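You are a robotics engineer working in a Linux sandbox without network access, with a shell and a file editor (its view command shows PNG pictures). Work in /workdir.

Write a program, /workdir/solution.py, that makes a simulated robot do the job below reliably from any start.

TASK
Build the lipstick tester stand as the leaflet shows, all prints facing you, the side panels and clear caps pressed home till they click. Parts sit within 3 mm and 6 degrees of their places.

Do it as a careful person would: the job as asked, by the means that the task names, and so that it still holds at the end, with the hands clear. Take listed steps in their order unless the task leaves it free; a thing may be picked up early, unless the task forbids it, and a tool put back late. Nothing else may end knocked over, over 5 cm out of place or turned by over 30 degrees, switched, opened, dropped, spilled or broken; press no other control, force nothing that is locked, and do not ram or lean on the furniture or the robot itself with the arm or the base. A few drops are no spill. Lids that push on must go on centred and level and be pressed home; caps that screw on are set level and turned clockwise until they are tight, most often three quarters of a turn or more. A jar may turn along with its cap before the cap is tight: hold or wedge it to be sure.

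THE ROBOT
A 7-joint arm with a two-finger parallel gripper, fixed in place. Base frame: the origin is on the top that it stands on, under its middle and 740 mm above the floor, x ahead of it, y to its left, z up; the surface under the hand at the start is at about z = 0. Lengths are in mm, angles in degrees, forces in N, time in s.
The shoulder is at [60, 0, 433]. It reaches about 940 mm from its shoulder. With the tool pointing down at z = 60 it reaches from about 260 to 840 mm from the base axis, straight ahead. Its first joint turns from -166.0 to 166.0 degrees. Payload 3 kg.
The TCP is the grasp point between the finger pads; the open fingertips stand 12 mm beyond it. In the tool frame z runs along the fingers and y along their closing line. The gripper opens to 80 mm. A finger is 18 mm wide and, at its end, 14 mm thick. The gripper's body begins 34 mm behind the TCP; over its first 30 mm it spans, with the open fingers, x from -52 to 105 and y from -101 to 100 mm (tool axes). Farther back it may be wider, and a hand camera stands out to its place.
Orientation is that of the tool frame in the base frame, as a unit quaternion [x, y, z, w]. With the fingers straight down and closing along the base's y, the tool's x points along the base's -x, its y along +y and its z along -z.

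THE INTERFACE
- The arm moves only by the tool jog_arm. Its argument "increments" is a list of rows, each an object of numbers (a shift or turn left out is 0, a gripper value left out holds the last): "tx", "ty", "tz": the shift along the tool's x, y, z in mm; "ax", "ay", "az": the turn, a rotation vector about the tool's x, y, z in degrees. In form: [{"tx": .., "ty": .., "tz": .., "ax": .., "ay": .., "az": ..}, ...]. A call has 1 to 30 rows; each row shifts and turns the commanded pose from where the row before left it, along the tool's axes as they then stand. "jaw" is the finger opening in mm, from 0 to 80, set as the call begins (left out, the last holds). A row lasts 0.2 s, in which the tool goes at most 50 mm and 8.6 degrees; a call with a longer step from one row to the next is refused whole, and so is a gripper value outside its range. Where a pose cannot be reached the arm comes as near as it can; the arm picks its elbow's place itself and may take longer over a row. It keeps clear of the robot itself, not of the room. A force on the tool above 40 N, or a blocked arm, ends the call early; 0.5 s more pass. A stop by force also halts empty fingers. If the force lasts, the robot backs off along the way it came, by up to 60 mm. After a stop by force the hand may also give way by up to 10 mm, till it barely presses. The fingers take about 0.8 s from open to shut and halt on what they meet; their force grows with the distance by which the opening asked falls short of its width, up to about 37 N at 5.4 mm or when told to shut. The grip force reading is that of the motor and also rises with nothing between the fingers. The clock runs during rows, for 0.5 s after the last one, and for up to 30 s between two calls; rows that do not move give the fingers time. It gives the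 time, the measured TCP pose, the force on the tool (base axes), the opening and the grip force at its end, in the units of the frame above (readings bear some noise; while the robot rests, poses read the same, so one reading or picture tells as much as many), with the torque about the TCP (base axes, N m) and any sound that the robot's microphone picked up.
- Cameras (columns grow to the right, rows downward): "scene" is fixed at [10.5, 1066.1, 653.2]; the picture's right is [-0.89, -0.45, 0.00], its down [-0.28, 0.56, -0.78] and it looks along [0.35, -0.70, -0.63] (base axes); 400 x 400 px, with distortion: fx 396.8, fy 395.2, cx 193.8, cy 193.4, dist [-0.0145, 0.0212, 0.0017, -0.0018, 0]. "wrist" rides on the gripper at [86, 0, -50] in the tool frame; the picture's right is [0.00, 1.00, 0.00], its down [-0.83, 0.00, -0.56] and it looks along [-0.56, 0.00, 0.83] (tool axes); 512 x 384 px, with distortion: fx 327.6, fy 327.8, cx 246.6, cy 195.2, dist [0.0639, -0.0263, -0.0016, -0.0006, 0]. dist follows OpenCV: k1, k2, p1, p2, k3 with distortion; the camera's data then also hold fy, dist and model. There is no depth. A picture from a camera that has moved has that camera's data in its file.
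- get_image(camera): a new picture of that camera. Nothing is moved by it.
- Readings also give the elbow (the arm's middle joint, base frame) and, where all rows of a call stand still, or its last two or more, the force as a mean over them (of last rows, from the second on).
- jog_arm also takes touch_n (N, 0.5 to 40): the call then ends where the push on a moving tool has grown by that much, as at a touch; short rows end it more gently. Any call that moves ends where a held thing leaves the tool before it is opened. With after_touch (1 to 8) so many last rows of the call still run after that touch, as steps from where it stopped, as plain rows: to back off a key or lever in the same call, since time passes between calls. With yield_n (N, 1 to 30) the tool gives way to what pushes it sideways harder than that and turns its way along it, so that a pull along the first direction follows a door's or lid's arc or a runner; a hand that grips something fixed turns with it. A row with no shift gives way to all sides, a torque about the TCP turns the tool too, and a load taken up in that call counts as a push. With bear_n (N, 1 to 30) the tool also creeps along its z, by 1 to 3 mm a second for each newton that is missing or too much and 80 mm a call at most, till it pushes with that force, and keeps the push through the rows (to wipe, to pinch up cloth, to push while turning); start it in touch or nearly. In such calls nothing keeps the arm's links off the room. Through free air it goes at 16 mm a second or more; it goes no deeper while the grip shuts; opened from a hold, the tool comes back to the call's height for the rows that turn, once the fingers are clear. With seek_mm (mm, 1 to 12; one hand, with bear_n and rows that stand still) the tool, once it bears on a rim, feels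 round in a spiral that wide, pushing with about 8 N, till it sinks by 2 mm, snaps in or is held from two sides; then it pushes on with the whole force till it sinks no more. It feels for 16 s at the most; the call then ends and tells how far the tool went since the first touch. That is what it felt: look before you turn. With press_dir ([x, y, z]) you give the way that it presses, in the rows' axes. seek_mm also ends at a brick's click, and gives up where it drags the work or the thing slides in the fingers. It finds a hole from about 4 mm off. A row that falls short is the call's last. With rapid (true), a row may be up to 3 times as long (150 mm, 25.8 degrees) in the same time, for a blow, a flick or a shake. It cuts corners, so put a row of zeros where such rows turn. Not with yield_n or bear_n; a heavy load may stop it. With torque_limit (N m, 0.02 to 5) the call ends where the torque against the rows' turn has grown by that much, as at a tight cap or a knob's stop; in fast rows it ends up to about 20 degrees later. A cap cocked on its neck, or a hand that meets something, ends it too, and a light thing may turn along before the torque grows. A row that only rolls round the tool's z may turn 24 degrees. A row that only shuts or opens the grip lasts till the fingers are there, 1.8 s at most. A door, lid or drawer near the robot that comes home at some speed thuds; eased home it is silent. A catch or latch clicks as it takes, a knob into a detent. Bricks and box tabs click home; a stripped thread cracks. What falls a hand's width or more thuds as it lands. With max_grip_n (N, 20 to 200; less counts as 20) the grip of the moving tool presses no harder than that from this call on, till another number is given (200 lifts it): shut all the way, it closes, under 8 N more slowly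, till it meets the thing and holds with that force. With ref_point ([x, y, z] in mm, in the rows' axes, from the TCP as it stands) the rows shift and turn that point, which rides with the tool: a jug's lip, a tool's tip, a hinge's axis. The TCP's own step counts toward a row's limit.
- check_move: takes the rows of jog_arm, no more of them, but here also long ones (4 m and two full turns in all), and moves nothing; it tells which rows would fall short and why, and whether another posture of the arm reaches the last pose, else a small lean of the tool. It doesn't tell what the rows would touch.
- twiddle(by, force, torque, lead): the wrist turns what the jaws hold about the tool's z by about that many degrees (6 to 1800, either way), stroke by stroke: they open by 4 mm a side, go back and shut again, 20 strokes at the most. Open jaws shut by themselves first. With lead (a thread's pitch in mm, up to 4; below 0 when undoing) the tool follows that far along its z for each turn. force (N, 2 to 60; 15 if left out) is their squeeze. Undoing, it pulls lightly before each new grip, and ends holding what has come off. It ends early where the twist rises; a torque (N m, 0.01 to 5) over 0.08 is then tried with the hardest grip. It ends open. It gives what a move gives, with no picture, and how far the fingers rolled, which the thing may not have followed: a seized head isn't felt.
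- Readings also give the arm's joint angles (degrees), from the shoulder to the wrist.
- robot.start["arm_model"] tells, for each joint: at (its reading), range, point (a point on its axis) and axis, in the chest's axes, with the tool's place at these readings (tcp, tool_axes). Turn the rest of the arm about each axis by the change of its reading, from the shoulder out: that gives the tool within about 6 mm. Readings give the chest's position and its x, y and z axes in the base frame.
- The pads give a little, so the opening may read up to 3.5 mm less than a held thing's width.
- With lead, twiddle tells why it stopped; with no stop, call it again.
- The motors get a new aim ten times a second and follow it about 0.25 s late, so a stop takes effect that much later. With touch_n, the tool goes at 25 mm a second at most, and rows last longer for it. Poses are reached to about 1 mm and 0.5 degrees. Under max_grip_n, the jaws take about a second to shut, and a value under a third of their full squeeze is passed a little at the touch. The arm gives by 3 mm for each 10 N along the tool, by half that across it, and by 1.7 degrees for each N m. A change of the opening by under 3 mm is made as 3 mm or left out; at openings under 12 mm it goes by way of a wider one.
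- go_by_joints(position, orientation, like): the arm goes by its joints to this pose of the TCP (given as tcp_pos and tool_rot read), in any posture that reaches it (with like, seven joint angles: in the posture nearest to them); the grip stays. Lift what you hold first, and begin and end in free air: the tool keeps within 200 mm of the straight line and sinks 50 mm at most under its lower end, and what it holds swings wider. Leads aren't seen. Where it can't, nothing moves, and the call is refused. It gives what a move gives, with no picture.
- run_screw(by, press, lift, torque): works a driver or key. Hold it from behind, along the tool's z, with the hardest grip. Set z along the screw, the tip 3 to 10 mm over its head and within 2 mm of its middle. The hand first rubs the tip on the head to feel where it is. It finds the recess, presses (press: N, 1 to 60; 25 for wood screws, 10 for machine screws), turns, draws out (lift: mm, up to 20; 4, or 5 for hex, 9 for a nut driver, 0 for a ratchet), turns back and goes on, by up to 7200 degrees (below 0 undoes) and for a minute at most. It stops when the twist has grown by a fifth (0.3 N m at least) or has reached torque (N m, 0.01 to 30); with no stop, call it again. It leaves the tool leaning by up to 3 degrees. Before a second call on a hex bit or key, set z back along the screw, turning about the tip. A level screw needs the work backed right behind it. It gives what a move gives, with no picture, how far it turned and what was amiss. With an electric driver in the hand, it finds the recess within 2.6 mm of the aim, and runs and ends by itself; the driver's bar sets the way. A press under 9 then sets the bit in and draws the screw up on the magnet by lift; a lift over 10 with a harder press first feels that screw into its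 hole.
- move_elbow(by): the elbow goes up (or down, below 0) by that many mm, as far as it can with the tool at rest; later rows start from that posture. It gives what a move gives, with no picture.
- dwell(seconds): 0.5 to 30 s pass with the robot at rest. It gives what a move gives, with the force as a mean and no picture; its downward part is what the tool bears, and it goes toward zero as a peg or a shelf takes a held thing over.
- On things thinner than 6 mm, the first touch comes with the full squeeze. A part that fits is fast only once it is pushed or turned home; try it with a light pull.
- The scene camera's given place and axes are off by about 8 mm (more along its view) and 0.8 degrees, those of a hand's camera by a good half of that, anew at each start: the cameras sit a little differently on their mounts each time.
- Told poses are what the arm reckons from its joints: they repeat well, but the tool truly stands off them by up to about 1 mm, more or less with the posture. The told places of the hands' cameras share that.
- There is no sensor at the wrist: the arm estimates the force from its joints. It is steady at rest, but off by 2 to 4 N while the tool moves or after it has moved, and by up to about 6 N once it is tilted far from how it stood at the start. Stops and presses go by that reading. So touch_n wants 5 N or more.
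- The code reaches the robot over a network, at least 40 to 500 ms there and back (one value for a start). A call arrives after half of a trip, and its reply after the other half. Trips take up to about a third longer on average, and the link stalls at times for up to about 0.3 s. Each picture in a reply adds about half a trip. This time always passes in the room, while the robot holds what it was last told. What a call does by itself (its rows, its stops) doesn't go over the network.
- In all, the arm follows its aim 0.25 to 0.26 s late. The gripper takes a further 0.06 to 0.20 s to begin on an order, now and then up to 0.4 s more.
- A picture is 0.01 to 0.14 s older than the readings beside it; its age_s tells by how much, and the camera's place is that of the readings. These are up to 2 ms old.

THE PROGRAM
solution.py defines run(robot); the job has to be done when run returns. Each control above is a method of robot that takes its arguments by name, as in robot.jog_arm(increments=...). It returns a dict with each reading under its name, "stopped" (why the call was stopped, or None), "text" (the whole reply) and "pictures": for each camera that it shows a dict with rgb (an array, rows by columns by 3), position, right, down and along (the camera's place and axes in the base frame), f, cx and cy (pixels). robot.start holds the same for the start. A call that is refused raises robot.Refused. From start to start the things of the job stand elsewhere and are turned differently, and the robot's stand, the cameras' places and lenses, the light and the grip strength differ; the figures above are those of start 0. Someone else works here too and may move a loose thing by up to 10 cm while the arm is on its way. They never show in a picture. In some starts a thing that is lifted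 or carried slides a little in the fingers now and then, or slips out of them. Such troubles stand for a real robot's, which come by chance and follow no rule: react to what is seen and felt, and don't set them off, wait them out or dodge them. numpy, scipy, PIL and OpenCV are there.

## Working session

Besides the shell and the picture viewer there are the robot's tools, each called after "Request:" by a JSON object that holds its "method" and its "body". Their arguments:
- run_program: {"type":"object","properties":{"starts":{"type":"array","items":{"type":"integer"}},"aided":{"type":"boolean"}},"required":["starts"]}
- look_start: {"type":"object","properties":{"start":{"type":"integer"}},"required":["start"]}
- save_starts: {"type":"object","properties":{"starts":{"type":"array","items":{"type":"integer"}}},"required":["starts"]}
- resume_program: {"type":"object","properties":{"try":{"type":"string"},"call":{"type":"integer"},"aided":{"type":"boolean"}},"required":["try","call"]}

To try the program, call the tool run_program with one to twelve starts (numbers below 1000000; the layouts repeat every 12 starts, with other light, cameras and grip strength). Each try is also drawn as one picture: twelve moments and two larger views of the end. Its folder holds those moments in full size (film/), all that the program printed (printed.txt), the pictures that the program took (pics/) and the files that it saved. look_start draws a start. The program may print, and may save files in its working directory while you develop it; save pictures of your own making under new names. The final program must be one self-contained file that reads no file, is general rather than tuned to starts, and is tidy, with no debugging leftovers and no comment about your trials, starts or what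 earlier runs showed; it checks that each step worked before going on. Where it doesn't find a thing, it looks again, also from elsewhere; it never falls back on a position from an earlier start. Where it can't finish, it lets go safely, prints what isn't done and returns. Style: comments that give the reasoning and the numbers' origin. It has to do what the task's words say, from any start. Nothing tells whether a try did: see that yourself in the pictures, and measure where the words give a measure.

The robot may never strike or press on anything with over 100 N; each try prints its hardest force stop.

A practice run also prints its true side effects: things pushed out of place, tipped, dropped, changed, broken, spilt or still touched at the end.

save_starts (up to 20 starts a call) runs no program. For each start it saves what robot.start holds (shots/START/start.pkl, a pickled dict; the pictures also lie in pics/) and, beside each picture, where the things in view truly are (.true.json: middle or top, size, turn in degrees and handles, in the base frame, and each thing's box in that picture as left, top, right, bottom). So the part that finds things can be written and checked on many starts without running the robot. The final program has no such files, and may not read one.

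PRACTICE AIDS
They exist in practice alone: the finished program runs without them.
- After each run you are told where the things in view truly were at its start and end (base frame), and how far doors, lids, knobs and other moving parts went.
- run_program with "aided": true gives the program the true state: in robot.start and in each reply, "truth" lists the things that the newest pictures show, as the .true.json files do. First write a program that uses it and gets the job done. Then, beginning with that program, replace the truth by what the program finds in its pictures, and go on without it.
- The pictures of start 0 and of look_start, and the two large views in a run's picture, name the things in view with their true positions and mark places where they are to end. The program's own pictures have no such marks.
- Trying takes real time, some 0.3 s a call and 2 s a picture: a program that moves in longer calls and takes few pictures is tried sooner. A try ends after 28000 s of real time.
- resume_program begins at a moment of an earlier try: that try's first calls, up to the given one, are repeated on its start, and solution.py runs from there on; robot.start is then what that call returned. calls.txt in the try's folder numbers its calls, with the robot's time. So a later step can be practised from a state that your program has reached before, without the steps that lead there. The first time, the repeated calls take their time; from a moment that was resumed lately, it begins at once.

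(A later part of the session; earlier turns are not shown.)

```bash
cd /workdir; cat src/e_scout.py
```

```text
# ------------------------------------------------------------------- looking

SUPPORTS = ('plinth', 'tray', 'rack')
FACING = {'cap': cap_facing, 'white': bar_facing, 'grey': bar_facing, 'panel': panel_facing}
# The kit; big things come first, since what they cover is left out of later searches.
KIT = ('card', 'panel', 'panel', 'tray', 'white', 'grey', 'pot', 'peony', 'coral', 'ruby', 'violet', 'cocoa', 'sand',
       *['cap'] * 6)
FOUND = 0.16  # share of an outline: true ones get 0.25 to 0.75, chance fits about 0.1


class Scout:
    """Takes the pictures, and keeps the arm's list of things true."""

    def __init__(self, arm):
        self.arm, self.random = arm, arm.random
        self.camera = Camera(arm.robot.start['pictures']['wrist'], arm.pose)
        self.plinth = None
        self.table = np.zeros((0, 2), np.float32)  # the corners of the wood seen so far
        self.ghosts = []  # what was taken for a part, but wasn't there at a close look

    def snap(self):
        return View(self.arm.robot.get_image(camera='wrist')['pictures']['wrist'], self.camera, self.arm.width)

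    def look(self, target, distance, tilts=(0, 25), sides=None, subject=None, unlike=()):
        """Picture a point from about `distance`, tilted from the vertical within
        `tilts`, from one of the headings `sides`. Of many such places the easiest
        is taken that shows the subject and differs from the views `unlike`."""
        arm, draw = self.arm, self.random.uniform
        for slack in (0, 1, 2):
            count = 120
            side = draw(0, 360, count) if sides is None else self.random.choice(sides, count)
            side = side + draw(-15, 15, count) * (1 + slack)
            tilt = draw(tilts[0] - 8 * slack, tilts[1] + 8 * slack, count)
            roll, far = self.random.normal(0, 40 + 30 * slack, count), draw(1, 1.3 + 0.3 * slack, count)
            cameras = np.array([shift(*target) @ hand_down(s + 180, t) @ turn('z', r + 90) @ shift(z=-distance * f)
                                for s, t, r, f in zip(side, tilt, roll, far)])
            tools, eyes = cameras @ inv(self.camera.in_tool), cameras[:, :3, 3]
            q, cost = arm.kin.postures(tools)
            cost += 8 * (far - 1) + np.abs(q - arm.q).max(1) / 60
            for view in unlike:
                cost += 6 * np.exp(-(norm(eyes - view.eye()) / (0.6 * distance)) ** 2)
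            best = [k for k in np.argsort(cost)[:30] if np.isfinite(cost[k])]
            if best:
                best = [k for k, room in zip(best, arm.path_room(q[best])) if room > 20][:12]
            for k in sorted(best, key=lambda k: cost[k] + 15 * self.hidden(subject, eyes[k]))[:2]:
                try:
                    arm.travel(tools[k], q[k])
                except NoWay:
                    continue
                return self.snap()
        raise NoWay('there is no place to look from')

    def hidden(self, thing, eye):
        """The share of a thing that others hide from a point."""
        if thing is None:
            return 0.0
        points = apply(thing.pose, thing.skin(max(thing.solids[0].half) / 1.5))
        nearest = np.min([t.hit(eye, unit(points - eye))[0] for t in self.arm.bodies([thing])], axis=0)
        return np.mean(nearest < norm(points - eye) - 2)

    def spread_table(self, views):
        """Add the wood in the views to the table's outline."""
        cells = np.stack(np.meshgrid(*[np.arange(-1100, 1100, 8.0)] * 2, [0]), -1)[:, :, 0]
        wood = np.max([sample(v.likeness['wood'] * v.clear, v.project(cells)) for v in views], axis=0) > 0.3
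        wood = cv2.morphologyEx(wood.astype(np.uint8), cv2.MORPH_OPEN, np.ones((7, 7))) > 0
        corners = np.vstack([self.table, cells[wood][:, :2].astype(np.float32)])
        self.table = cv2.convexHull(corners)[:, 0] if len(corners) else corners

    def inland(self, points):
        """How far points are inside the table's outline."""
        if len(self.table) < 3:
            return np.full(len(points), -np.inf)
        inward = unit(np.roll(self.table, -1, 0) - self.table)[:, ::-1] * [-1, 1]
        return np.min(points[:, :2] @ inward.T - np.sum(self.table * inward, 1), axis=1)

    def ground(self, points):
        """The height of whatever lies under each point."""
        heights = [t.height * (t.distance(points * (X + Y) + Z) < 0) for t in self.arm.things if t.kind in SUPPORTS]
        return np.max(heights + [np.zeros(len(points))], axis=0)

    def rests(self, kind, fallen):
        """The poses, but for place and heading, in which a thing may stand or have fallen."""
        poses = resting_poses(Thing(kind, shift()))
        usual = {'leaflet': [shift(z=6) @ turn('x', -30)], 'card': [shift(z=4)], 'panel': [shift(z=16)],  # in the rack
                 'cap': poses[1:] * 3 + [shift(), shift(z=5)]}  # or in a hole of the tray
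        if not fallen:
            return np.array(usual.get(kind, [shift()]))
        levels = [0, 0] + [t.height for t in self.arm.things if t.kind in SUPPORTS]
        return np.array([raised(pose, level) for pose in poses for level in levels] + usual.get(kind, []))

    def leeway(self, thing):
        """The directions in which a thing's pose is open, and the frame that they are in."""
        if thing.kind == 'card' and not thing.askew:  # it may lean a little about its foot
            return np.array([1, 0.3, 0, 3, 0, 0.3] if thing.seat else [4, 4, 0, 1, 0, 4]), thing.pose
        spins = not thing.round or abs(thing.pose[2, 2]) < 0.9
        return np.array([4, 4, 4, 6, 6, 6] if thing.askew else [4, 4, 0, 0, 0, 6 * spins]), shift(*thing.middle())

    def refine(self, thing, views):
        return fit(thing, views, self.arm.bodies(), *self.leeway(thing))

    def search(self, kind, views, rests, askew=False, near=None, least=0.0):
        """The likeliest thing of a kind that is not yet known, and the share of its outline.
        It is rated by outline and colour, and has to beat `least`."""
        known, solid = self.arm.bodies(), [t for t in self.arm.obstacles() if t.kind != 'unseen']
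        ghosts = [t for t in self.ghosts if t.kind == kind]
        matcher = Matcher(kind, views, [t for t in known if t.kind not in SUPPORTS] + ghosts)
        corners = matcher.thing.skin(1e3)

        def possible(poses):
            middles = apply(poses, Z[None] * matcher.thing.height / 2)[:, 0]
            good = (self.inland(middles) > -25) & (room_around(middles[:, None], solid) > 1)
            if self.plinth:  # the kit's patch, and the 10 cm that a thing may be moved
                good &= (np.abs(apply(inv(self.plinth.pose), middles)[:, :2] - [-40, -90]) < [500, 420]).all(1)
            if near is not None:
                good &= norm((middles - near)[:, :2]) < 150
            lowest = apply(poses, corners)[..., 2].min(1)  # the rack holds a panel 16 mm up
            return poses[good & (lowest > -4) & (lowest < np.maximum(self.ground(middles) + 6 + 75 * askew, 17))]

        poses = possible(matcher.guesses(rests, 20000 if askew else 5000, self.random))
        step = 4 + matcher.thing.solids[0].half.max() / 5
        for count in (40 if askew else 14, 6):
            if len(poses):
                poses = matcher.distinct(poses, matcher.score(poses), count)
            if len(poses):
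                poses = possible(matcher.climb(poses, np.array([step, step, step * askew, 20 * askew, 20 * askew, 20]),
                                               self.random))
        if kind == 'tray' and len(poses):  # its holes match as well one row off, or crosswise
            jumps = [shift(25.75 * i, 25.75 * j) @ turn('z', 90 * (i % 2))
                     for i in range(-4, 5) for j in range(-4, 5) if (i + j) % 2 == 0]
            poses = (poses[:, None] @ np.array(jumps)).reshape(-1, 4, 4)
        best, rating, share = None, least, 0.0
        supports = [t for t in known if t.kind != 'leaflet']  # its pictures of the parts would seem to lie on it
        for pose in matcher.distinct(poses, matcher.score(poses), 4) if len(poses) else []:
            thing = Thing(kind, pose, 1.0)
            thing.askew = askew
            found = fit(thing, views, known, *self.leeway(thing), reaches=(5, 3, 2, 1.5))
            new, points = found ** 2 * matcher.score(thing.pose[None])[0], apply(thing.pose, thing.skin(8))
            afloat = askew and min(points[:, 2].min(), room_around(points[None], supports)[0]) > 6
            if new > rating and not afloat:
                best, rating, share = thing, new, found
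        return best, share

    def calibrate(self, plinth, views):
        """Fit the camera's seat on its mount (off by some 5 mm and half a degree) along with the plinth."""
        return fit(plinth, views, self.arm.bodies(), [10, 10, 0, 0, 0, 4], plinth.pose,
                   reaches=(10, 8, 6, 4, 3, 2, 1.5, 1.5), slant_leeway=[5, 5, 5, 0.5, 0.5, 0.5])

    def find_plinth(self):
        """Look round from high up, beginning where the hand is. The hand keeps
        to the near side of what it looks at, since there is a wall somewhere beyond."""
        views, self.camera.slant = [], np.eye(4)
        for swing in heading(self.arm.pose[:3, 3]) + np.array([0, 35, -35, 70, -70, 15, -15, 105, -105]):
            views.append(self.look(apply(turn('z', swing), [540, 0, 0]), 470, (5, 20), [swing + 180]))
            self.camera.wood = wood_colour(views) if self.camera.wood is None else self.camera.wood
            self.spread_table(views[-1:])
            plinth, share = self.search('plinth', views[-3:], self.rests('plinth', False))
            if share < 0.1:
                continue
            for side in heading(-plinth.middle()) + np.array([-60, 60]):  # glare spoils any single view
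                views.append(self.look(plinth.middle(), 450, (12, 25), [side]))
            plinth, _ = self.search('plinth', views[-3:], self.rests('plinth', False))
            # A black thing of another size fits only with the camera far off its mount.
            if plinth and self.calibrate(plinth, views[-3:]) > 0.35 and norm(self.camera.slant[:3, 3]) < 20:
                if plinth.pose[:2, 1] @ plinth.pose[:2, 3] < 0:  # its front is to the robot
                    plinth.pose = flipped(plinth)
                plinth.margin = 0.0
                return plinth, views[-3:]
            self.camera.slant = np.eye(4)
        raise Trouble('the plinth is not to be seen')

    def overview(self, distance=460, jitter=0):
        """Pictures that cover the kit's patch, each part of it from two places or more."""
        places = np.array([(270, 40), (150, -280), (-110, -300), (-330, -240), (-320, 70), (-60, 90)])
        places = places + self.random.uniform(-jitter, jitter, places.shape)
        views = [self.look(apply(self.plinth.pose, [*place, 0]), distance) for place in places]
        self.spread_table(views)
        return views

    def find_tall_things(self, views, wall):
        """Add the leaflet, the rack with its load, and the keep-outs round the kit's patch."""
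        stand, found = self.plinth.pose, []
        for kind in ('leaflet', 'panel', 'panel'):
            found.append(self.find(kind, views) or self.find(kind, self.overview(jitter=90)))
            if not found[-1]:
                raise Trouble(f'the {kind} is not to be seen')
        leaflet, left, right = sorted(found, key=lambda t: (t.kind, t.middle() @ stand[:3, 0]))
        leaflet.margin = 4.0
        # The rack holds the panels 80 mm apart and the card 107 mm behind them.
        # From above the card is a mere line, so look at its front.
        rack = shift(*(left.middle() + right.middle())[:2] / 2) @ turn('z', heading(right.middle() - left.middle()))
        card = Thing('card', rack @ shift(0, 107, 4), 1.0)
        card.views = views
        for side in heading(-rack[:, 1]) + np.array([-25, 25]):
            views.append(self.look(apply(rack, [0, 50, 60]), 400, (25, 40), [side]))
        if abs(norm(right.middle() - left.middle()) - 80) > 8 or self.refine(card, views[-2:]) < FOUND:
            raise Trouble('the card is not to be seen')
        # The table's left edge is square to the heading in which the wood ends soonest.
        turns = [stand @ turn('z', a) for a in range(165, 196)]
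        ends = [((self.table - stand[:2, 3]) @ T[:2, 0]).max() for T in turns]
        edge, foot = turns[np.argmin(ends)], leaflet.pose[:2, 3]
        wall.pose = shift(*foot) @ turn('z', heading(-edge[:, 0])) @ shift(y=185)
        self.arm.things += [card, Thing('rack', rack), Thing('goods', edge @ shift(min(ends) + 60)),
                            Thing('easel', shift(*foot) @ turn('z', heading(leaflet.pose[:, 0])), 5),
                            Thing('sign', stand @ shift(490, 100))]

    def survey(self):
        """Find the plinth, calibrate the camera on it and find all else."""
        unseen = Thing('unseen', shift(z=285))  # over the leaflet's top
        things = self.arm.things = [t for t in self.arm.things if t.kind in ('mount', 'pole', 'column')] + [unseen]
        self.plinth = None
        self.plinth, views = self.find_plinth()
        wall = Thing('wall', self.plinth.pose @ shift(y=270))  # it is some 350 mm behind, and a little askew
        things += [self.plinth, wall]
        views += self.overview()
        self.find_tall_things(views, wall)
        unseen.pose = shift(z=105)  # over the panels in their rack
        for side in heading(self.plinth.pose[:, 0]) + np.array([-90, 0, 180]):
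            views.append(self.look(self.plinth.middle(), 280, (15, 30), [side], self.plinth))
        self.calibrate(self.plinth, views)
        for thing in things:
            if thing.kind in ('leaflet', 'panel', 'card'):
                self.refresh(thing, views, FOUND)
        for attempt in range(3):
            for kind in dict.fromkeys(KIT):
                while self.missing(kind) and self.find(kind, views, fallen=attempt > 0):
                    pass
            if attempt == 2 or not any(self.missing(kind) for kind in KIT):
                break
            views = self.overview(360, 90)
        things.remove(unseen)

    def missing(self, kind):
        return KIT.count(kind) > sum(t.kind == kind for t in self.arm.things)

    def find(self, kind, views, fallen=False):
        """Add a thing of that kind to the list, if the views show one more."""
        rests = self.rests(kind, fallen)
        least = 0.035 * fallen  # among so many poses some fit by chance; true ones rate 0.06 to 3
        thing, share = self.search(kind, views, rests, least=least)
        for tilt in (6, 20, 60) * fallen:  # it may lie on anything, and lean by about so much
            if share < 0.4:
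                tilts = twists(self.random.normal(0, [0, 0, 0, tilt, tilt, 0], (400, 6)))
                poses = tilts @ self.random.choice(rests, 400)
                poses[:, 2, 3] += self.random.uniform(-15, 90, 400)
                leaning, more = self.search(kind, views, poses, askew=True, least=least)
                if more > share * (1 if thing and thing.askew else 1.3):
                    thing, share = leaning, more
        if share < FOUND:
            return None
        thing.views = views
        self.arm.things.append(thing)
        if kind in SHADES:
            thing.suits = shade_suits(thing, views, self.arm.bodies())
            self.share_out_shades()
        return thing

    def share_out_shades(self):
        """Give the loose lipsticks the shades that suit them best in all, no two the same."""
        lipsticks = [t for t in self.arm.things if t.kind in SHADES]
        suits = [100 * (np.array(SHADES) == t.kind) if t.seat else t.suits for t in lipsticks]
        for lipstick, k in zip(lipsticks, linear_sum_assignment(suits, maximize=True)[1]):
            lipstick.take_for(SHADES[k])

    def find_again(self, kind, places):
        """Look for a thing round the places where it was last, then all over the table."""
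        for place in places:
            views = []
            for _ in range(3):
                views.append(self.look(place * (X + Y), 330, (10, 35), unlike=views))
            thing = self.find(kind, views, fallen=True)
            if thing:
                return thing
        for distance in (460, 360):
            thing = self.find(kind, self.overview(distance, 70), fallen=True)
            if thing:
                return thing
        self.ghosts = []
        raise Trouble(f'the {kind} is not to be seen')

    def inspect(self, thing):
        """Measure a loose thing from close by, and find out which way round it is. Gives the views."""
        distance = 170 + 0.9 * thing.solids[0].half.max() + 70 * (thing.kind == 'card')
        tilts, sides = (15, 35), None
        standing = thing.round and abs(thing.pose[2, 2]) > 0.7  # a cap is hardly ever on its lid
        asks = thing.kind in FACING and not thing.sure and not standing
        if thing.kind == 'card':
            sides = [heading(-thing.pose[:, 1])]
        elif thing.kind == 'panel' or asks:  # a panel shows its steps, a bar its print, a cap its ends
            axis = thing.pose[:3, {'panel': 0, 'cap': 2}.get(thing.kind, 1)]
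            tilts = (42, 52) if thing.kind == 'cap' else (30, 42)
            sides = [heading(axis), heading(-axis)] if abs(axis[2]) < 0.8 else None
        views, before = [], thing.pose
        for _ in range(4):
            try:
                views.append(self.look(thing.middle(), distance, tilts, sides, thing, views))
            except NoWay:
                self.ghosts.append(thing)  # no part lies where the arm can't even look at it
                raise Lost(thing, []) from None
            if self.refine(thing, views) < FOUND:
                thing.pose = before
                if len(views) > 1:
                    if thing.steady:  # it has been taken for a part twice
                        self.ghosts.append(thing)
                    raise Lost(thing)
                continue
            if asks:
                evidence = sum(FACING[thing.kind](thing, v, self.arm.bodies([thing])) for v in views)
                if abs(evidence) < 0.9 and len(views) < 4:
                    continue
                if evidence < 0:
                    thing.pose = flipped(thing)
                    self.refine(thing, views)
                thing.sure, asks = abs(evidence) > 0.5, False
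            if len(views) >= (3 if thing.askew else 1 if thing.round else 2):
                break
        thing.margin = 0.0
        for other in self.arm.obstacles([thing]):  # the hand will pass close to its neighbours
            if other.margin and other.kind in KIT and other.distance(thing.middle()) < 120:
                self.refresh(other, other.views + views)
        return views

    def refresh(self, thing, views, least=0.35):
        """Take a better pose from the views, if they show that share of the outline."""
        before, old = thing.pose, thing.middle()
        share = self.refine(thing, views)
        if share > least + 0.02 * norm(thing.middle() - old):
            return True
        thing.pose = before
        return False

    def check_stand(self, subject=None, unlike=()):
        """Measure the plinth anew, since it is loose; the fitted parts go along. Gives the view."""
        plinth, views = self.plinth, []
        while len(views) < 5:
            front, before = heading(-plinth.pose[:, 1]), plinth.pose
            target = (plinth.middle() + (subject or plinth).middle()) / 2
            views.append(self.look(target, 290 + 30 * len(views), (15, 35), front + np.array([-30, 0, 30]),
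                                   subject, [*unlike, *views]))
            if self.refresh(plinth, views[-1:], 0.4):
                change = untwist(inv(before) @ plinth.pose)
                if norm(change[:2]) < 1.5:  # within the scatter of single views, so average
                    plinth.pose = before @ twist(change / 2)
            elif len(views) > 1:
                fitted = [t for t in self.arm.things if t.seat or t is plinth]
                self.arm.things = [t for t in self.arm.things if t not in fitted]
                moved, share = self.search('plinth', views, self.rests('plinth', False), near=plinth.middle())
                self.arm.things += fitted
                if share < 0.35:
                    continue
                plinth.pose = moved.pose if moved.pose[:2, 0] @ before[:2, 0] > 0 else flipped(moved)
            else:
                continue
            for thing in self.arm.things:
                if thing.seat:
                    thing.pose = plinth.pose @ thing.seat.pose
            return views[-1]
        raise Trouble('the plinth is not to be seen')
```

```bash
cd /workdir; cat src/f_job.py
```

```text
# ------------------------------------------------------------------- the job

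# pose: in the plinth's frame; depth: from the rim to home; rise: where the way in begins.
Seat = namedtuple('Seat', 'kind pose depth rise')
# The leaflet's steps, with the places measured on the plinth, panels and bars.
# The white bar goes first, as the grey one would be in the hand's way.
HOLES = [shift(x - 28.5, y, z) for y, z in ((16.5, 74.5), (-39.5, 38.5)) for x in (-54, 0, 54)]
LIPSTICKS = [Seat(shade, hole, 13.5, 35) for shade, hole in zip(SHADES, HOLES)]
STEPS = [
    [Seat('panel', shift(x, -12, 8), 12, 35) for x in (-123.5, 66.5)],
    [Seat('white', shift(-28.5, -39.5, 34), 22, 45)],
    [Seat('grey', shift(-28.5, 16.5, 70), 22, 45)],
    LIPSTICKS[:3],
    LIPSTICKS[3:],
    [Seat('cap', raised(hole, 35.5), 21, 55) for hole in HOLES],
    [Seat('pot', shift(111.5, -26.5, 10), 10, 30)],
    [Seat('card', shift(-28.5, 60, 6), 14, 34)],
]
CLICKING = ('panel', 'cap')


class Job:
    def __init__(self, robot):
        self.arm = Arm(robot)
        self.scout = Scout(self.arm)
        self.planner = Planner(self.arm, self.scout)
        self.origin = None  # where the held thing was taken from

    def loose(self, kind=None):
        return [t for t in self.arm.things if t.kind in KIT and t.kind != 'tray' and not t.seat
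                and kind in (None, t.kind)]

    def fitted(self, seat):
        return next((t for t in self.arm.things if t.seat is seat), None)

    def pose_of(self, seat):
        return self.scout.plinth.pose @ seat.pose

    def hosts(self, seat):
        """The lipstick that a cap goes over, which is no obstacle to the fingers round the cap."""
        return [t for t in self.arm.things if seat.kind == 'cap' and t.seat and t.kind in SHADES
                and norm(t.seat.pose[:2, 3] - seat.pose[:2, 3]) < 1]

    # ---- single moves

    def pick(self, thing, way, views):
        """Go near, see that the thing is still there, and take it."""
        arm, before, middle, (_, grasp, stance) = self.arm, thing.pose, thing.middle(), way
        arm.jaws(stance.opening)
        arm.travel(stance.start, stance.q)
        view = self.scout.snap()
        if len(outline(thing, view, arm.bodies())[0]) > 30:
            if self.scout.refine(thing, [view]) < FOUND or norm(thing.middle() - middle) > 7:
                thing.pose = before
                if not thing.steady:
                    raise Lost(thing)
            elif thing.askew or thing.kind in ('panel', 'card'):  # one view can't tell a lean, nor much along a thin part
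                self.scout.refine(thing, views + [view])
        goal = thing.pose @ inv(before) @ stance.pose
        arm.line(goal @ shift(z=-45))
        arm.jog(goal, step=5, touch_n=9)
        if arm.is_at(goal, 2.5):
            arm.jaws(0, max_grip_n=20 if thing.kind == 'cap' else 200)  # a cap's wall is thin
        if not (arm.is_at(goal, 4) and max(grasp.width - 3.5, 1) < arm.width < grasp.width + grasp.slack + 1.5):
            arm.jaws(stance.opening)
            arm.line(goal @ shift(z=-55))
            raise Lost(thing)
        arm.held, arm.hold, arm.grip, self.origin = thing, hold_of(grasp), arm.width, goal @ inv(grasp.pose)
        arm.line(raised(goal, 20), step=15)

    def hover(self, target, rise, but=()):
        """Carry the load to above its target. Gives the stance."""
        arm = self.arm
        stance = self.planner.stances(arm.held, [target], [Grasp(inv(arm.hold), arm.grip, 0)], rise, but)[0][0]
        if stance.pose is None:
            raise NoWay('there is no room to set it down')
        arm.travel(stance.start, stance.q)
        return stance

    def bear(self, force, **options):
        self.arm.jog(self.arm.aim, bear_n=force, press_dir=(-self.arm.pose[2, :3]).tolist(), **options)

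    def press_till_click(self, forces=(23, 30)):
        """Caps click at 12 to 18 N and panels under 25 N; the force reading may be 4 N off."""
        for force in forces:
            if not self.arm.clicked:
                self.bear(force, still=8)

    def settle_card(self, goal):
        """Let go bolt upright, the card would topple, kick its foot across the slot and
        lean by 3 degrees. So rock it forward between loose fingers, which levers its foot
        to the back wall, and then rest it against that wall at about 1 degree. The push
        for that is right to a millimetre only, so a new try makes it longer or shorter."""
        arm, back = self.arm, self.scout.plinth.pose[:3, 1]
        push, here = (2.0, 2.8, 3.6)[arm.held.mishaps % 3], raised(goal, (arm.pose - goal)[2, 3])
        arm.jaws(6)
        arm.jog([shift(*-7 * back) @ here, shift(*push * back) @ here], step=1.5)

    def feel_in(self, goal, depth):
        """Lower the load till it touches, then ease it in: first by a push, which
        the chamfers guide, then by a spiral. Gives how high it stays, and if it is in.
        A load that has slid in the fingers touches early and stays high, but sinks as far."""
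        arm = self.arm
        arm.jog(raised(goal, -6), step=2.5, touch_n=5)
        gap = first = (arm.pose - goal)[2, 3]
        for options in (dict(still=8), dict(still=2, seek_mm=3)):
            if max(2.5, first - depth + 2.5) < gap < depth + 14 and depth:
                self.bear(12, **options)
                gap = (arm.pose - goal)[2, 3]
        return gap, -5 < gap < max(depth - 4.5, first - 0.6 * depth)

    def let_go(self, pose, opening, rise):
        arm = self.arm
        thing, arm.held = arm.held, None
        thing.pose, thing.views = pose, []
        arm.jaws(opening)
        arm.line(raised(arm.pose, rise), step=15)

    def set_down(self, rest):
        stance = self.hover(rest, 35)
        slotted = self.arm.held.kind in ('panel', 'card') and rest[2, 2] > 0.99  # back into the rack
        self.feel_in(stance.pose, (26 - rest[2, 3]) * slotted)
        self.arm.held.margin = 1.0
        self.let_go(rest, stance.opening, 35)

    def stand_is_there(self, view):
        """False if the picture shows the stand's place, but not its edges there."""
        found = []
        for thing in self.arm.things:
            if thing is self.scout.plinth or (thing.seat and thing.kind != 'cap'):
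                points, *edges = outline(thing, view, self.arm.bodies() + [self.arm.held])
                if len(points):
                    offsets, trust = find_edges(view, *edges, 4)
                    depths = norm(apply(thing.pose, points) - view.eye())
                    found += list(trust * (np.abs(offsets) * depths / view.focal[0] < 2))
        return len(found) < 60 or np.mean(found) > 0.15

    def fit_in(self, thing, seat, askew):
        """Note a part as being in its seat."""
        thing.seat, thing.pose, thing.home, thing.askew = seat, self.pose_of(seat), seat.kind not in CLICKING, askew

    def insert(self, seat):
        """Put the load into its seat, measuring the stand anew after a miss."""
        arm, thing = self.arm, self.arm.held
        for attempt in range(3):
            if attempt:
                self.scout.check_stand()
            stance = self.hover(self.pose_of(seat), seat.rise, self.hosts(seat))
            if attempt or self.stand_is_there(self.scout.snap()):
                arm.clicked = False
                gap, inside = self.feel_in(stance.pose, seat.depth)
                if inside:
                    if seat.kind == 'panel':
                        self.press_till_click()
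                    elif seat.kind == 'cap':  # from 20 N on it slides in the fingers
                        self.press_till_click((16, 20))
                    elif seat.kind == 'card':
                        self.settle_card(stance.pose)
                    self.fit_in(thing, seat, gap > 2.5)
                    self.let_go(thing.pose, stance.opening, seat.rise)
                    thing.home |= arm.clicked
                    return
                arm.line(stance.start, step=10)
        thing.sure = False
        if seat.kind == 'cap' and gap > seat.depth + 14:  # its lid has met the lipstick's tip
            over = inv(thing.pose) @ flipped(thing)
            arm.hold, self.origin = arm.hold @ over, self.origin @ over
        raise Trouble('it does not go in')

    def deliver(self, seat):
        """Insert the load. If it slips out right over its seat, it has most likely fallen in."""
        arm = self.arm
        try:
            self.insert(seat)
        except Lost as lost:
            over = (self.pose_of(seat) @ inv(arm.hold))[:2, 3]
            if max(norm(place[:2] - over) for place in lost.places) > 4:
                raise
            self.fit_in(lost.thing, seat, True)
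            arm.line(raised(arm.pose, 20), step=15)

    def press(self, thing):
        """Press a part home with the shut fingertips, till it clicks."""
        arm = self.arm
        top = apply(thing.pose, [0, 6, 62] if thing.kind == 'panel' else [0, 0, thing.height])
        tools = np.array([shift(*top + tip_depth(lean) * Z) @ hand_down(yaw, lean)
                          for lean in (0, 10, -10) for yaw in range(0, 360, 15)])
        q, cost = arm.kin.postures(raised(tools, 20))
        room = arm.hand_room(tools, 0, [thing, *self.hosts(thing.seat)])
        free = (room > 2) & (room_around(apply(raised(tools, 6), fingers(0)), [thing]) > 3)  # a panel has a post
        cost += np.where(free, -room / 10, np.inf) + 3 * (tools[:, 2, 2] > -0.999) + np.abs(q - arm.q).max(1) / 90
        k = np.argmin(cost)
        if not np.isfinite(cost[k]):
            raise Trouble('there is no room to press')
        arm.travel(raised(tools[k], 35))
        arm.jaws(0, max_grip_n=20)
        arm.clicked = False
        arm.jog(raised(tools[k], -3), step=2.5, touch_n=5)
        met = arm.reply['stopped'] and (arm.pose - tools[k])[2, 3] < thing.seat.depth
        if met:
            self.press_till_click()
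        gap = (arm.pose - tools[k])[2, 3]
        arm.line(raised(tools[k], 35))
        thing.home = arm.clicked
        if not (arm.clicked or met and gap < 3):
            raise Lost(thing)

    @staticmethod
    def sits(thing, target):
        """If a thing is within the task's 3 mm and 6 degrees of a pose. Only the card
        has the play to come near that, so it leaves 0.5 mm for the camera's error."""
        miss = untwist(inv(target) @ thing.pose)
        return (norm(thing.middle() - apply(target, thing.height / 2 * Z)) < (2.5 if thing.kind == 'card' else 3)
                and (angle(thing.pose[:3, 2], Z) if thing.round else norm(miss[3:])) < 6)

    def verify(self, thing):
        """See that a part sits in its seat. A click is proof enough; if not
        even its height was felt, it takes two views to tell."""
        views = []
        for _ in range(3):
            views.append(self.scout.check_stand(thing, views))
            seen = Thing(thing.kind, thing.pose)
            seen.askew, seen.seat = thing.askew, thing.seat
            share = fit(seen, views, self.arm.bodies([thing]), *self.scout.leeway(seen))
            if (thing.home and thing.kind in CLICKING
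                    or share > FOUND and self.sits(seen, thing.pose) and len(views) > thing.askew):
                thing.askew = False
                return
        if share < 0.3:
            raise Lost(thing)
        thing.seat, thing.home, thing.pose, thing.askew = None, False, seen.pose, True
        raise Trouble(f'the {thing.kind} does not sit well')

    # ---- whole parts

    def move_aside(self, thing):
        """Move a part to a free place in front of the stand."""
        seat = next(s for step in STEPS for s in step if s.kind == thing.kind and not self.fitted(s))
        views = self.scout.inspect(thing)
        way, rest = self.planner.plan(thing, self.pose_of(seat), seat.rise, self.hosts(seat), -np.inf)
        self.pick(thing, way, views)
        self.set_down(rest)

    def is_barred(self, thing):
        """If the parts that are fitted before this one would keep the hand from it."""
        last = next(k for k, step in enumerate(STEPS) if any(seat.kind == thing.kind for seat in step))
        built, others = [Thing(s.kind, self.pose_of(s), 3) for step in STEPS[:last + 1] for s in step], self.loose()
        self.arm.things += built
        barred = self.planner.ease(thing, others)
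        del self.arm.things[-len(built):]
        return barred > 12 and barred > self.planner.ease(thing, others) + 2

    def clear_back(self):
        """Move forward, while there is room, the parts that the stand would bar the hand from."""
        for _ in range(3):
            for thing in self.loose():
                if thing.round and not thing.cleared and thing in self.arm.things:
                    thing.cleared = not self.is_barred(thing) or self.attempt(self.move_aside, thing)
                    if not thing.cleared and thing in self.arm.things:
                        self.make_room(thing)

    def make_room(self, thing):
        """Move a neighbour that keeps the hand from a part."""
        near = [t for t in self.loose() if t.round and t is not thing and thing.distance(t.middle()) < 140]
        near.sort(key=lambda t: (self.planner.ease(thing, [t]), thing.distance(t.middle())))
        return any(self.attempt(self.move_aside, other) for other in near[:3])

    def choose(self, seat):
        """The part for a seat: one that has fallen there, else the nearest of those
        that gave least trouble. Anything else that lies on the seat is moved first."""
        while not self.loose(seat.kind):
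            self.scout.find_again(seat.kind, [])
        way_in = apply(self.pose_of(seat), Thing(seat.kind, shift()).skin(5))
        there = [t for t in self.loose() if t.distance(np.vstack([way_in, way_in + seat.rise * Z])).min() < 2]
        thing = min(self.loose(seat.kind), key=lambda t: (t not in there, t.mishaps, norm(t.middle())))
        for other in there:
            if other is not thing:
                self.move_aside(other)
        return thing

    def mount(self, seat):
        """Bring one part to its seat, if need be by way of the table, and make it fast."""
        thing = self.fitted(seat)
        if not thing:
            thing = self.choose(seat)
            thing.mishaps += 1
            for limit in (9, 25, np.inf):
                views = self.scout.inspect(thing)
                target = self.pose_of(seat)
                if self.sits(thing, target):  # it was only lost from sight
                    self.fit_in(thing, seat, True)
                    break
                try:
                    way, rest = self.planner.plan(thing, target, seat.rise, self.hosts(seat), limit)
                except NoWay:
                    if thing.mishaps > 1:
                        self.make_room(thing)
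                    raise
                self.pick(thing, way, views)
                if rest is target:
                    self.deliver(seat)
                    break
                self.set_down(rest)
        if not thing.home:
            self.press(thing)
        if seat.kind != 'cap' or not thing.home:
            self.verify(thing)

    def recover(self, lost):
        """Find a lost thing at once, for till then it is an unknown obstacle."""
        old, arm = lost.thing, self.arm
        arm.jog(raised(arm.pose, 3))  # a drop may be told only now, and would end the next move
        new = self.scout.find_again(old.kind, lost.places)
        new.mishaps, new.steady = old.mishaps, norm(new.middle() - old.middle()) < 4

    def attempt(self, action, *arguments):
        """Do something; if it goes wrong, get the hand free and find what is lost. Gives if it worked."""
        arm = self.arm
        try:
            action(*arguments)
            return True
        except Lost as lost:
            print(f'Looking again: {lost}.')
            arm.things.remove(lost.thing)
            self.attempt(self.recover, lost)
        except (Trouble, arm.robot.Refused, ValueError) as trouble:  # the last from a fit with too little to go on
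            print(f'Trying again: {trouble}.')
            if arm.held and action not in (self.set_down, self.give_up_load):
                if not self.attempt(self.set_down, self.origin) and arm.held:
                    self.attempt(self.give_up_load)
        return False

    def give_up_load(self):
        """Lower the load on to whatever is under it, and open."""
        arm, thing = self.arm, self.arm.held
        arm.jog(raised(arm.pose, 15 - arm.pose[2, 3]), step=5, touch_n=6)
        self.let_go(arm.pose @ arm.hold, arm.grip + 12, 40)
        raise Lost(thing)

    def build(self):
        """Gives the seats that stay empty."""
        if not any(self.attempt(self.scout.survey) for _ in range(3)):
            return [seat for step in STEPS for seat in step]
        for step in STEPS:
            self.clear_back()
            todo = list(step)
            for _ in range(10):
                todo = [seat for seat in todo if not self.attempt(self.mount, seat)]
            if todo:
                break
        return [seat for step in STEPS for seat in step if not (self.fitted(seat) and self.fitted(seat).home)]


def run(robot):
    job = Job(robot)
    left = job.build()
    if left and job.scout.plinth:
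        job.attempt(job.scout.check_stand)  # which takes the hand clear of everything
    print('Not done: ' + ', '.join(seat.kind for seat in left) if left else 'The stand is built.')
```

```bash
cd /workdir; cat src/a_shapes.py
```

```text
"""Build the lipstick tester stand as its leaflet shows.

The hand camera is first calibrated on the plinth. Every part is then found by
its colours, measured by fitting its outline, picked with a grasp that also
suits its place, felt into its seat, pressed home if it clicks, and checked.
A part that was moved or dropped is simply looked for again.

Units are mm, degrees and N. A pose is a 4 x 4 matrix in the base frame. Each
part's own frame has its origin under its middle, z up and its print facing -y.
"""
import heapq
from collections import namedtuple
from functools import cached_property

import cv2
import numpy as np
from scipy.ndimage import gaussian_filter1d
from scipy.optimize import linear_sum_assignment
from scipy.spatial.transform import Rotation


# ------------------------------------------------------------------ geometry

X, Y, Z = np.eye(3)


def shift(x=0.0, y=0.0, z=0.0):
    T = np.eye(4)
    T[:3, 3] = x, y, z
    return T


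def turn(axis, degrees):
    return rigid(Rotation.from_euler(axis, degrees, degrees=True).as_matrix())


def rigid(R, p=(0, 0, 0)):
    T = shift(*p)
    T[:3, :3] = R
    return T


def twist(v):
    """The pose for a shift v[:3] and a rotation vector v[3:]."""
    return rigid(cv2.Rodrigues(np.radians(v[3:6]))[0], v[:3])


def twists(v):
    """The same for a stack of them."""
    T = np.tile(np.eye(4), (len(v), 1, 1))
    T[:, :3, :3], T[:, :3, 3] = Rotation.from_rotvec(v[:, 3:], degrees=True).as_matrix(), v[:, :3]
    return T


def untwist(T):
    return np.r_[T[:3, 3], Rotation.from_matrix(T[:3, :3]).as_rotvec(degrees=True)]


def inv(T):
    return np.linalg.inv(T)


def apply(T, points):
    """Points moved by one pose, or by each of a stack of poses."""
    moved = np.asarray(points) @ np.swapaxes(T[..., :3, :3], -1, -2)
    return moved + (T[:3, 3] if T.ndim == 2 else T[:, None, :3, 3])


def norm(v):
    return np.sqrt(np.sum(np.square(v), axis=-1))


def unit(v):
    return v / np.maximum(norm(v), 1e-9)[..., None]


def heading(v):
    return np.degrees(np.arctan2(v[1], v[0]))


def angle(a, b):
    return np.degrees(np.arccos(np.clip(unit(a) @ unit(b), -1, 1)))


def raised(T, height):
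    return shift(z=height) @ T


def hand_down(yaw, lean=0.0):
    """Tool axes, fingers down, the camera looking towards `yaw`. A positive
    lean swings the fingertips that way too, and so lowers the camera."""
    return turn('z', yaw) @ turn('y', 180 - lean)


# -------------------------------------------------------------------- shapes

def spread(half, step):
    """A column of values across -1..1: the middles of pieces of 2 * half at most `step` long."""
    count = int(np.ceil(2 * half / step))
    return (2 * np.arange(count)[:, None] + 1) / count - 1


class Solid(namedtuple('Solid', 'round centre half colour')):
    """A box, or a cylinder along z."""

    def distance(self, points):
        d = np.abs(points - self.centre.astype(points.dtype))
        x, y, z = (d[..., i] for i in range(3))
        z = z - self.half[2]
        if self.round:
            x = y = np.hypot(x, y) - self.half[0]
            outside = np.hypot(np.maximum(x, 0), np.maximum(z, 0))
        else:
            x, y = x - self.half[0], y - self.half[1]
            outside = np.sqrt(sum(np.maximum(c, 0) ** 2 for c in (x, y, z)))
        return outside + np.minimum(np.maximum(np.maximum(x, y), z), 0)

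    def skin(self, step):
        """Points about `step` apart on the surface, edges included."""
        x, y, z = (np.linspace(-1, 1, int(np.ceil(2 * h / step)) + 1) for h in self.half)
        if self.round:
            a = np.linspace(0, 2 * np.pi, max(8, int(6.3 * self.half[0] / step)), endpoint=False)
            grid = np.array([(np.cos(t), np.sin(t), h) for t in a for h in z] + [(0, 0, -1), (0, 0, 1)])
        else:
            grid = np.stack(np.meshgrid(x, y, z), -1).reshape(-1, 3)
            grid = grid[np.abs(grid).max(1) == 1]
        return self.centre + grid * self.half

    def patches(self, step):
        """The surface cut into patches: their middles, and their normals scaled by their areas."""
        cuts = [spread(h, step) for h in self.half]
        if self.round:
            radius, a = self.half[0], np.pi * spread(np.pi * self.half[0], min(step, 0.8 * self.half[0]))
            ring = np.cos(a) * X + np.sin(a) * Y
            side = np.vstack([ring + z * Z for z in cuts[2]])
            faces = [(side, side * (X + Y), 4 * np.pi * radius * self.half[2])]
            faces += [(np.vstack([0.7 * ring[::2], 0 * Z]) + end * Z, end * Z, np.pi * radius ** 2) for end in (-1, 1)]
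        else:
            faces = [(np.array([i * u + j * v + end * w for i in cuts[k - 2] for j in cuts[k - 1]]), end * w,
                      4 * (self.half @ u) * (self.half @ v))
                     for k, (u, v, w) in enumerate(((Y, Z, X), (Z, X, Y), (X, Y, Z))) for end in (-1, 1)]
        return (self.centre + np.vstack([p for p, _, _ in faces]) * self.half,
                np.vstack([np.broadcast_to(n, p.shape) * area / len(p) for p, n, area in faces]))

    def edges(self, eye, step):
        """Points on the edges, and on a cylinder's flanks as seen from `eye`, with their tangents."""
        if self.round:
            a = np.pi * spread(np.pi * self.half[0], step)
            lines = [(np.cos(a) * X + np.sin(a) * Y + end * Z, np.cos(a) * Y - np.sin(a) * X) for end in (-1, 1)]
            eye = (eye - self.centre)[:2]
            wide = np.arccos(min(self.half[0] / norm(eye), 1))
            lines += [(np.cos(a) * X + np.sin(a) * Y + spread(self.half[2], step) * Z, Z)
                      for a in np.radians(heading(eye)) + [-wide, wide]]
        else:
            lines = [(spread(self.half @ u, step) * u + i * v + j * w, u)
                     for u, v, w in ((X, Y, Z), (Y, Z, X), (Z, X, Y)) for i in (-1, 1) for j in (-1, 1)]
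        return (self.centre + np.vstack([p for p, _ in lines]) * self.half,
                np.vstack([np.broadcast_to(t, p.shape) for p, t in lines]))

    def span(self, eye, rays):
        """Where the lines eye + t * ray enter and leave; enter > leave for a miss."""
        eye = eye - self.centre
        safe = np.where(np.abs(rays) < 1e-9, 1e-9, rays)
        a, b = (-self.half - eye) / safe, (self.half - eye) / safe
        enter, leave = np.minimum(a, b), np.maximum(a, b)
        if not self.round:
            return enter.max(-1), leave.min(-1)
        flat = np.sum(safe[..., :2] ** 2, -1)
        middle = -(safe[..., :2] @ eye[:2]) / flat
        square = middle ** 2 - (eye[:2] @ eye[:2] - self.half[0] ** 2) / flat
        reach = np.where(square > 0, np.sqrt(np.abs(square)), -1e9)
        return np.maximum(enter[..., 2], middle - reach), np.minimum(leave[..., 2], middle + reach)


def box(x, y, z, colour=''):
    """Each of x, y and z is a range, or a width about zero."""
    spans = np.array([s if np.ndim(s) else (-s / 2, s / 2) for s in (x, y, z)], float)
    return Solid(False, spans.mean(1), np.diff(spans)[:, 0] / 2, colour)


def rod(diameter, z, colour='', x=0.0, y=0.0):
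    across = np.array([-diameter, diameter]) / 2
    return box(x + across, y + across, z, colour)._replace(round=True)


# The kit, measured on rectified close-ups from the calibrated hand camera.
SHADES = ('violet', 'cocoa', 'sand', 'ruby', 'coral', 'peony')
SHAPES = {
    'plinth': [box(286.6, 143.6, (0, 20), 'any')],
    'panel': [box(6, 100, (0, 26), 'maroon'), box(6, (0, 50), (0, 62), 'maroon'),
              box(6, (-36, -20), (0, 48), 'maroon'), box(6, (20, 36), (0, 84), 'maroon')],
    'white': [box(216, 34, (0, 18))],
    'grey': [box(216, 34, (0, 18))],
    'cap': [rod(20.7, (0, 43.8), 'clear')],
    'pot': [rod(40, (0.3, 44), 'teal'), rod(41, (44, 54), 'white')],
    'card': [box(170, 3, (0, 200), 'white')],
    'tray': [box(197, 147, (0, 18))],
    'rack': [box(192, (-70, 132), (0, 26))],
    'leaflet': [box(423, (0, 4), (0, 303), 'white')],
    'easel': [box(423, (70, 230), (0, 130))],
    'mount': [box((-190, 146), (-131, 213), (60, 100)), rod(270, (0, 60))],
    'column': [rod(165, (100, 500))],
    'pole': [rod(80, (100, 1200))],
    # Keep-outs: the wall, the shop's goods beside the kit's patch, and all that is not yet surveyed.
    'wall': [box(3000, (0, 400), (0, 1200))],
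    'goods': [box((0, 400), 900, (0, 140))],
    'sign': [box((0, 400), (0, 400), (0, 320))],
    'unseen': [box(4000, 4000, (-50, 0))],
}
KEEP_OUTS = ('easel', 'wall', 'goods', 'sign', 'unseen')
# Cocoa and sand are one hue, darker or lighter, and are told apart only side by side.
SHAPES.update({shade: [rod(20.6, (0, 36), hue), rod(15.9, (36, 56), 'gold'), rod(12, (56, 72), hue)]
               for shade, hue in zip(SHADES, ('violet', 'brown', 'brown', 'ruby', 'coral', 'peony'))})
# Prints and holes, as skins that only the camera cares about. The sides of the
# plinth and the bars mirror the table, so that their tops alone show their colour.
MARKS = {
    'plinth': [box(286.6, 143.6, (19.9, 20.01), 'black')],
    'card': [box(170, (-1.6, -1.5), (0, 145), 'pink'), box(170, (-1.6, -1.5), (145, 200))],
    'tray': [rod(22.5, (18, 18.1), 'hole', 51.5 * (i - 1.5), 51.5 * (j - 1)) for i in range(4) for j in range(3)],
}
MARKS.update({bar: [box(216, 34, (18, 18.1), bar)] + [rod(22.4, (18.1, 18.2), 'hole', x) for x in (-54, 0, 54)]
              for bar in ('white', 'grey')})
MARKS.update({shade: [rod(12.2, (65, 76), 'any')] for shade in SHADES})  # the tip is cut aslant


class Thing:
    def __init__(self, kind, pose, margin=0.0):
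        self.take_for(kind)
        self.pose = pose
        self.margin = margin  # how much more room it needs, being less well known
        self.seat = None  # its place on the stand, once it is there
        self.home = False  # if it has clicked there, where it has to
        self.sure = False  # if it is known which way round it is
        self.askew = False  # if it leans on something
        self.steady = False  # if it has been missed, but turned out not to have moved
        self.cleared = False  # if it is known to be out of the stand's shadow
        self.views = []  # the pictures that it was found in, while it has not been moved
        self.suits = None  # for a lipstick, how well each shade suits it
        self.mishaps = 0

    def take_for(self, kind):
        self.kind, self.solids = kind, SHAPES[kind]
        self.looks = self.solids + MARKS.get(kind, [])
        self.coloured = [s for s in self.looks if s.colour not in ('', 'any')]
        self.round = self.solids[0].round
        self.height = max(s.centre[2] + s.half[2] for s in self.solids)

    def skin(self, step=10):
        return np.vstack([s.skin(step) for s in self.solids])

    def middle(self):
        return apply(self.pose, [0, 0, self.height / 2])

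    def upright(self):
        return self.pose[2, 2] > 0.9

    def hit(self, eye, rays):
        """For each ray, how far it goes to the thing, and the solid that it meets."""
        back = inv(self.pose)
        spans = np.array([s.span(apply(back, eye), rays @ back[:3, :3].T) for s in self.looks])
        depth = np.where((spans[:, 0] < spans[:, 1]) & (spans[:, 0] > 0), spans[:, 0], np.inf)
        return depth.min(0), depth.argmin(0)

    def distance(self, points):
        local = apply(inv(self.pose).astype(points.dtype), points)
        return np.min([s.distance(local) for s in self.solids], axis=0) - self.margin


# The hand in the tool frame, from the given figures and pictures of its sides:
# palm, body, the block opposite the camera, the camera and its stalk.
HAND = np.vstack([
    box(38, 196, (-40, -34)).skin(9), box(46, 206, (-60, -44)).skin(14),
    box(60, 206, (-115, -75)).skin(25), box((-54, -30), 34, (-82, -45)).skin(9),
    apply(shift(94, 0, -66) @ turn('y', -34), box(26, 30, 26).skin(9)),
    apply(shift(55, 0, -85) @ turn('y', -25), box(60, 10, 10).skin(10)),
    box(88, (-92, 60), (-165, -115)).skin(28)])
FINGER = np.vstack([box(18, (0, 14), (-8, 12)).skin(5), box(20, (6, 22), (-18, -14)).skin(7),
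                    box(21, (12, 27), (-34, -23)).skin(7)])


def fingers(opening):
    one = FINGER + [0, opening / 2, 0]
    return np.vstack([one, one * [1, -1, 1]])


def room_around(points, things, enough=30.0):
    """For each of a stack of point sets, its least distance to the things."""
    points = points.astype(np.float32)
    room = np.full(len(points), enough)
    for thing in things:
        corners = apply(thing.pose, thing.skin(1e3))
        pad = enough + thing.margin + 0.1 * thing.solids[0].half[0] * thing.round
        low, high = corners.min(0) - pad, corners.max(0) + pad
        near = points[..., 2] < high[2]
        for i in range(2):
            near &= (points[..., i] > low[i]) & (points[..., i] < high[i])
        if near.any():
            np.minimum.at(room, np.nonzero(near)[0], thing.distance(points[near]))
    return room
```

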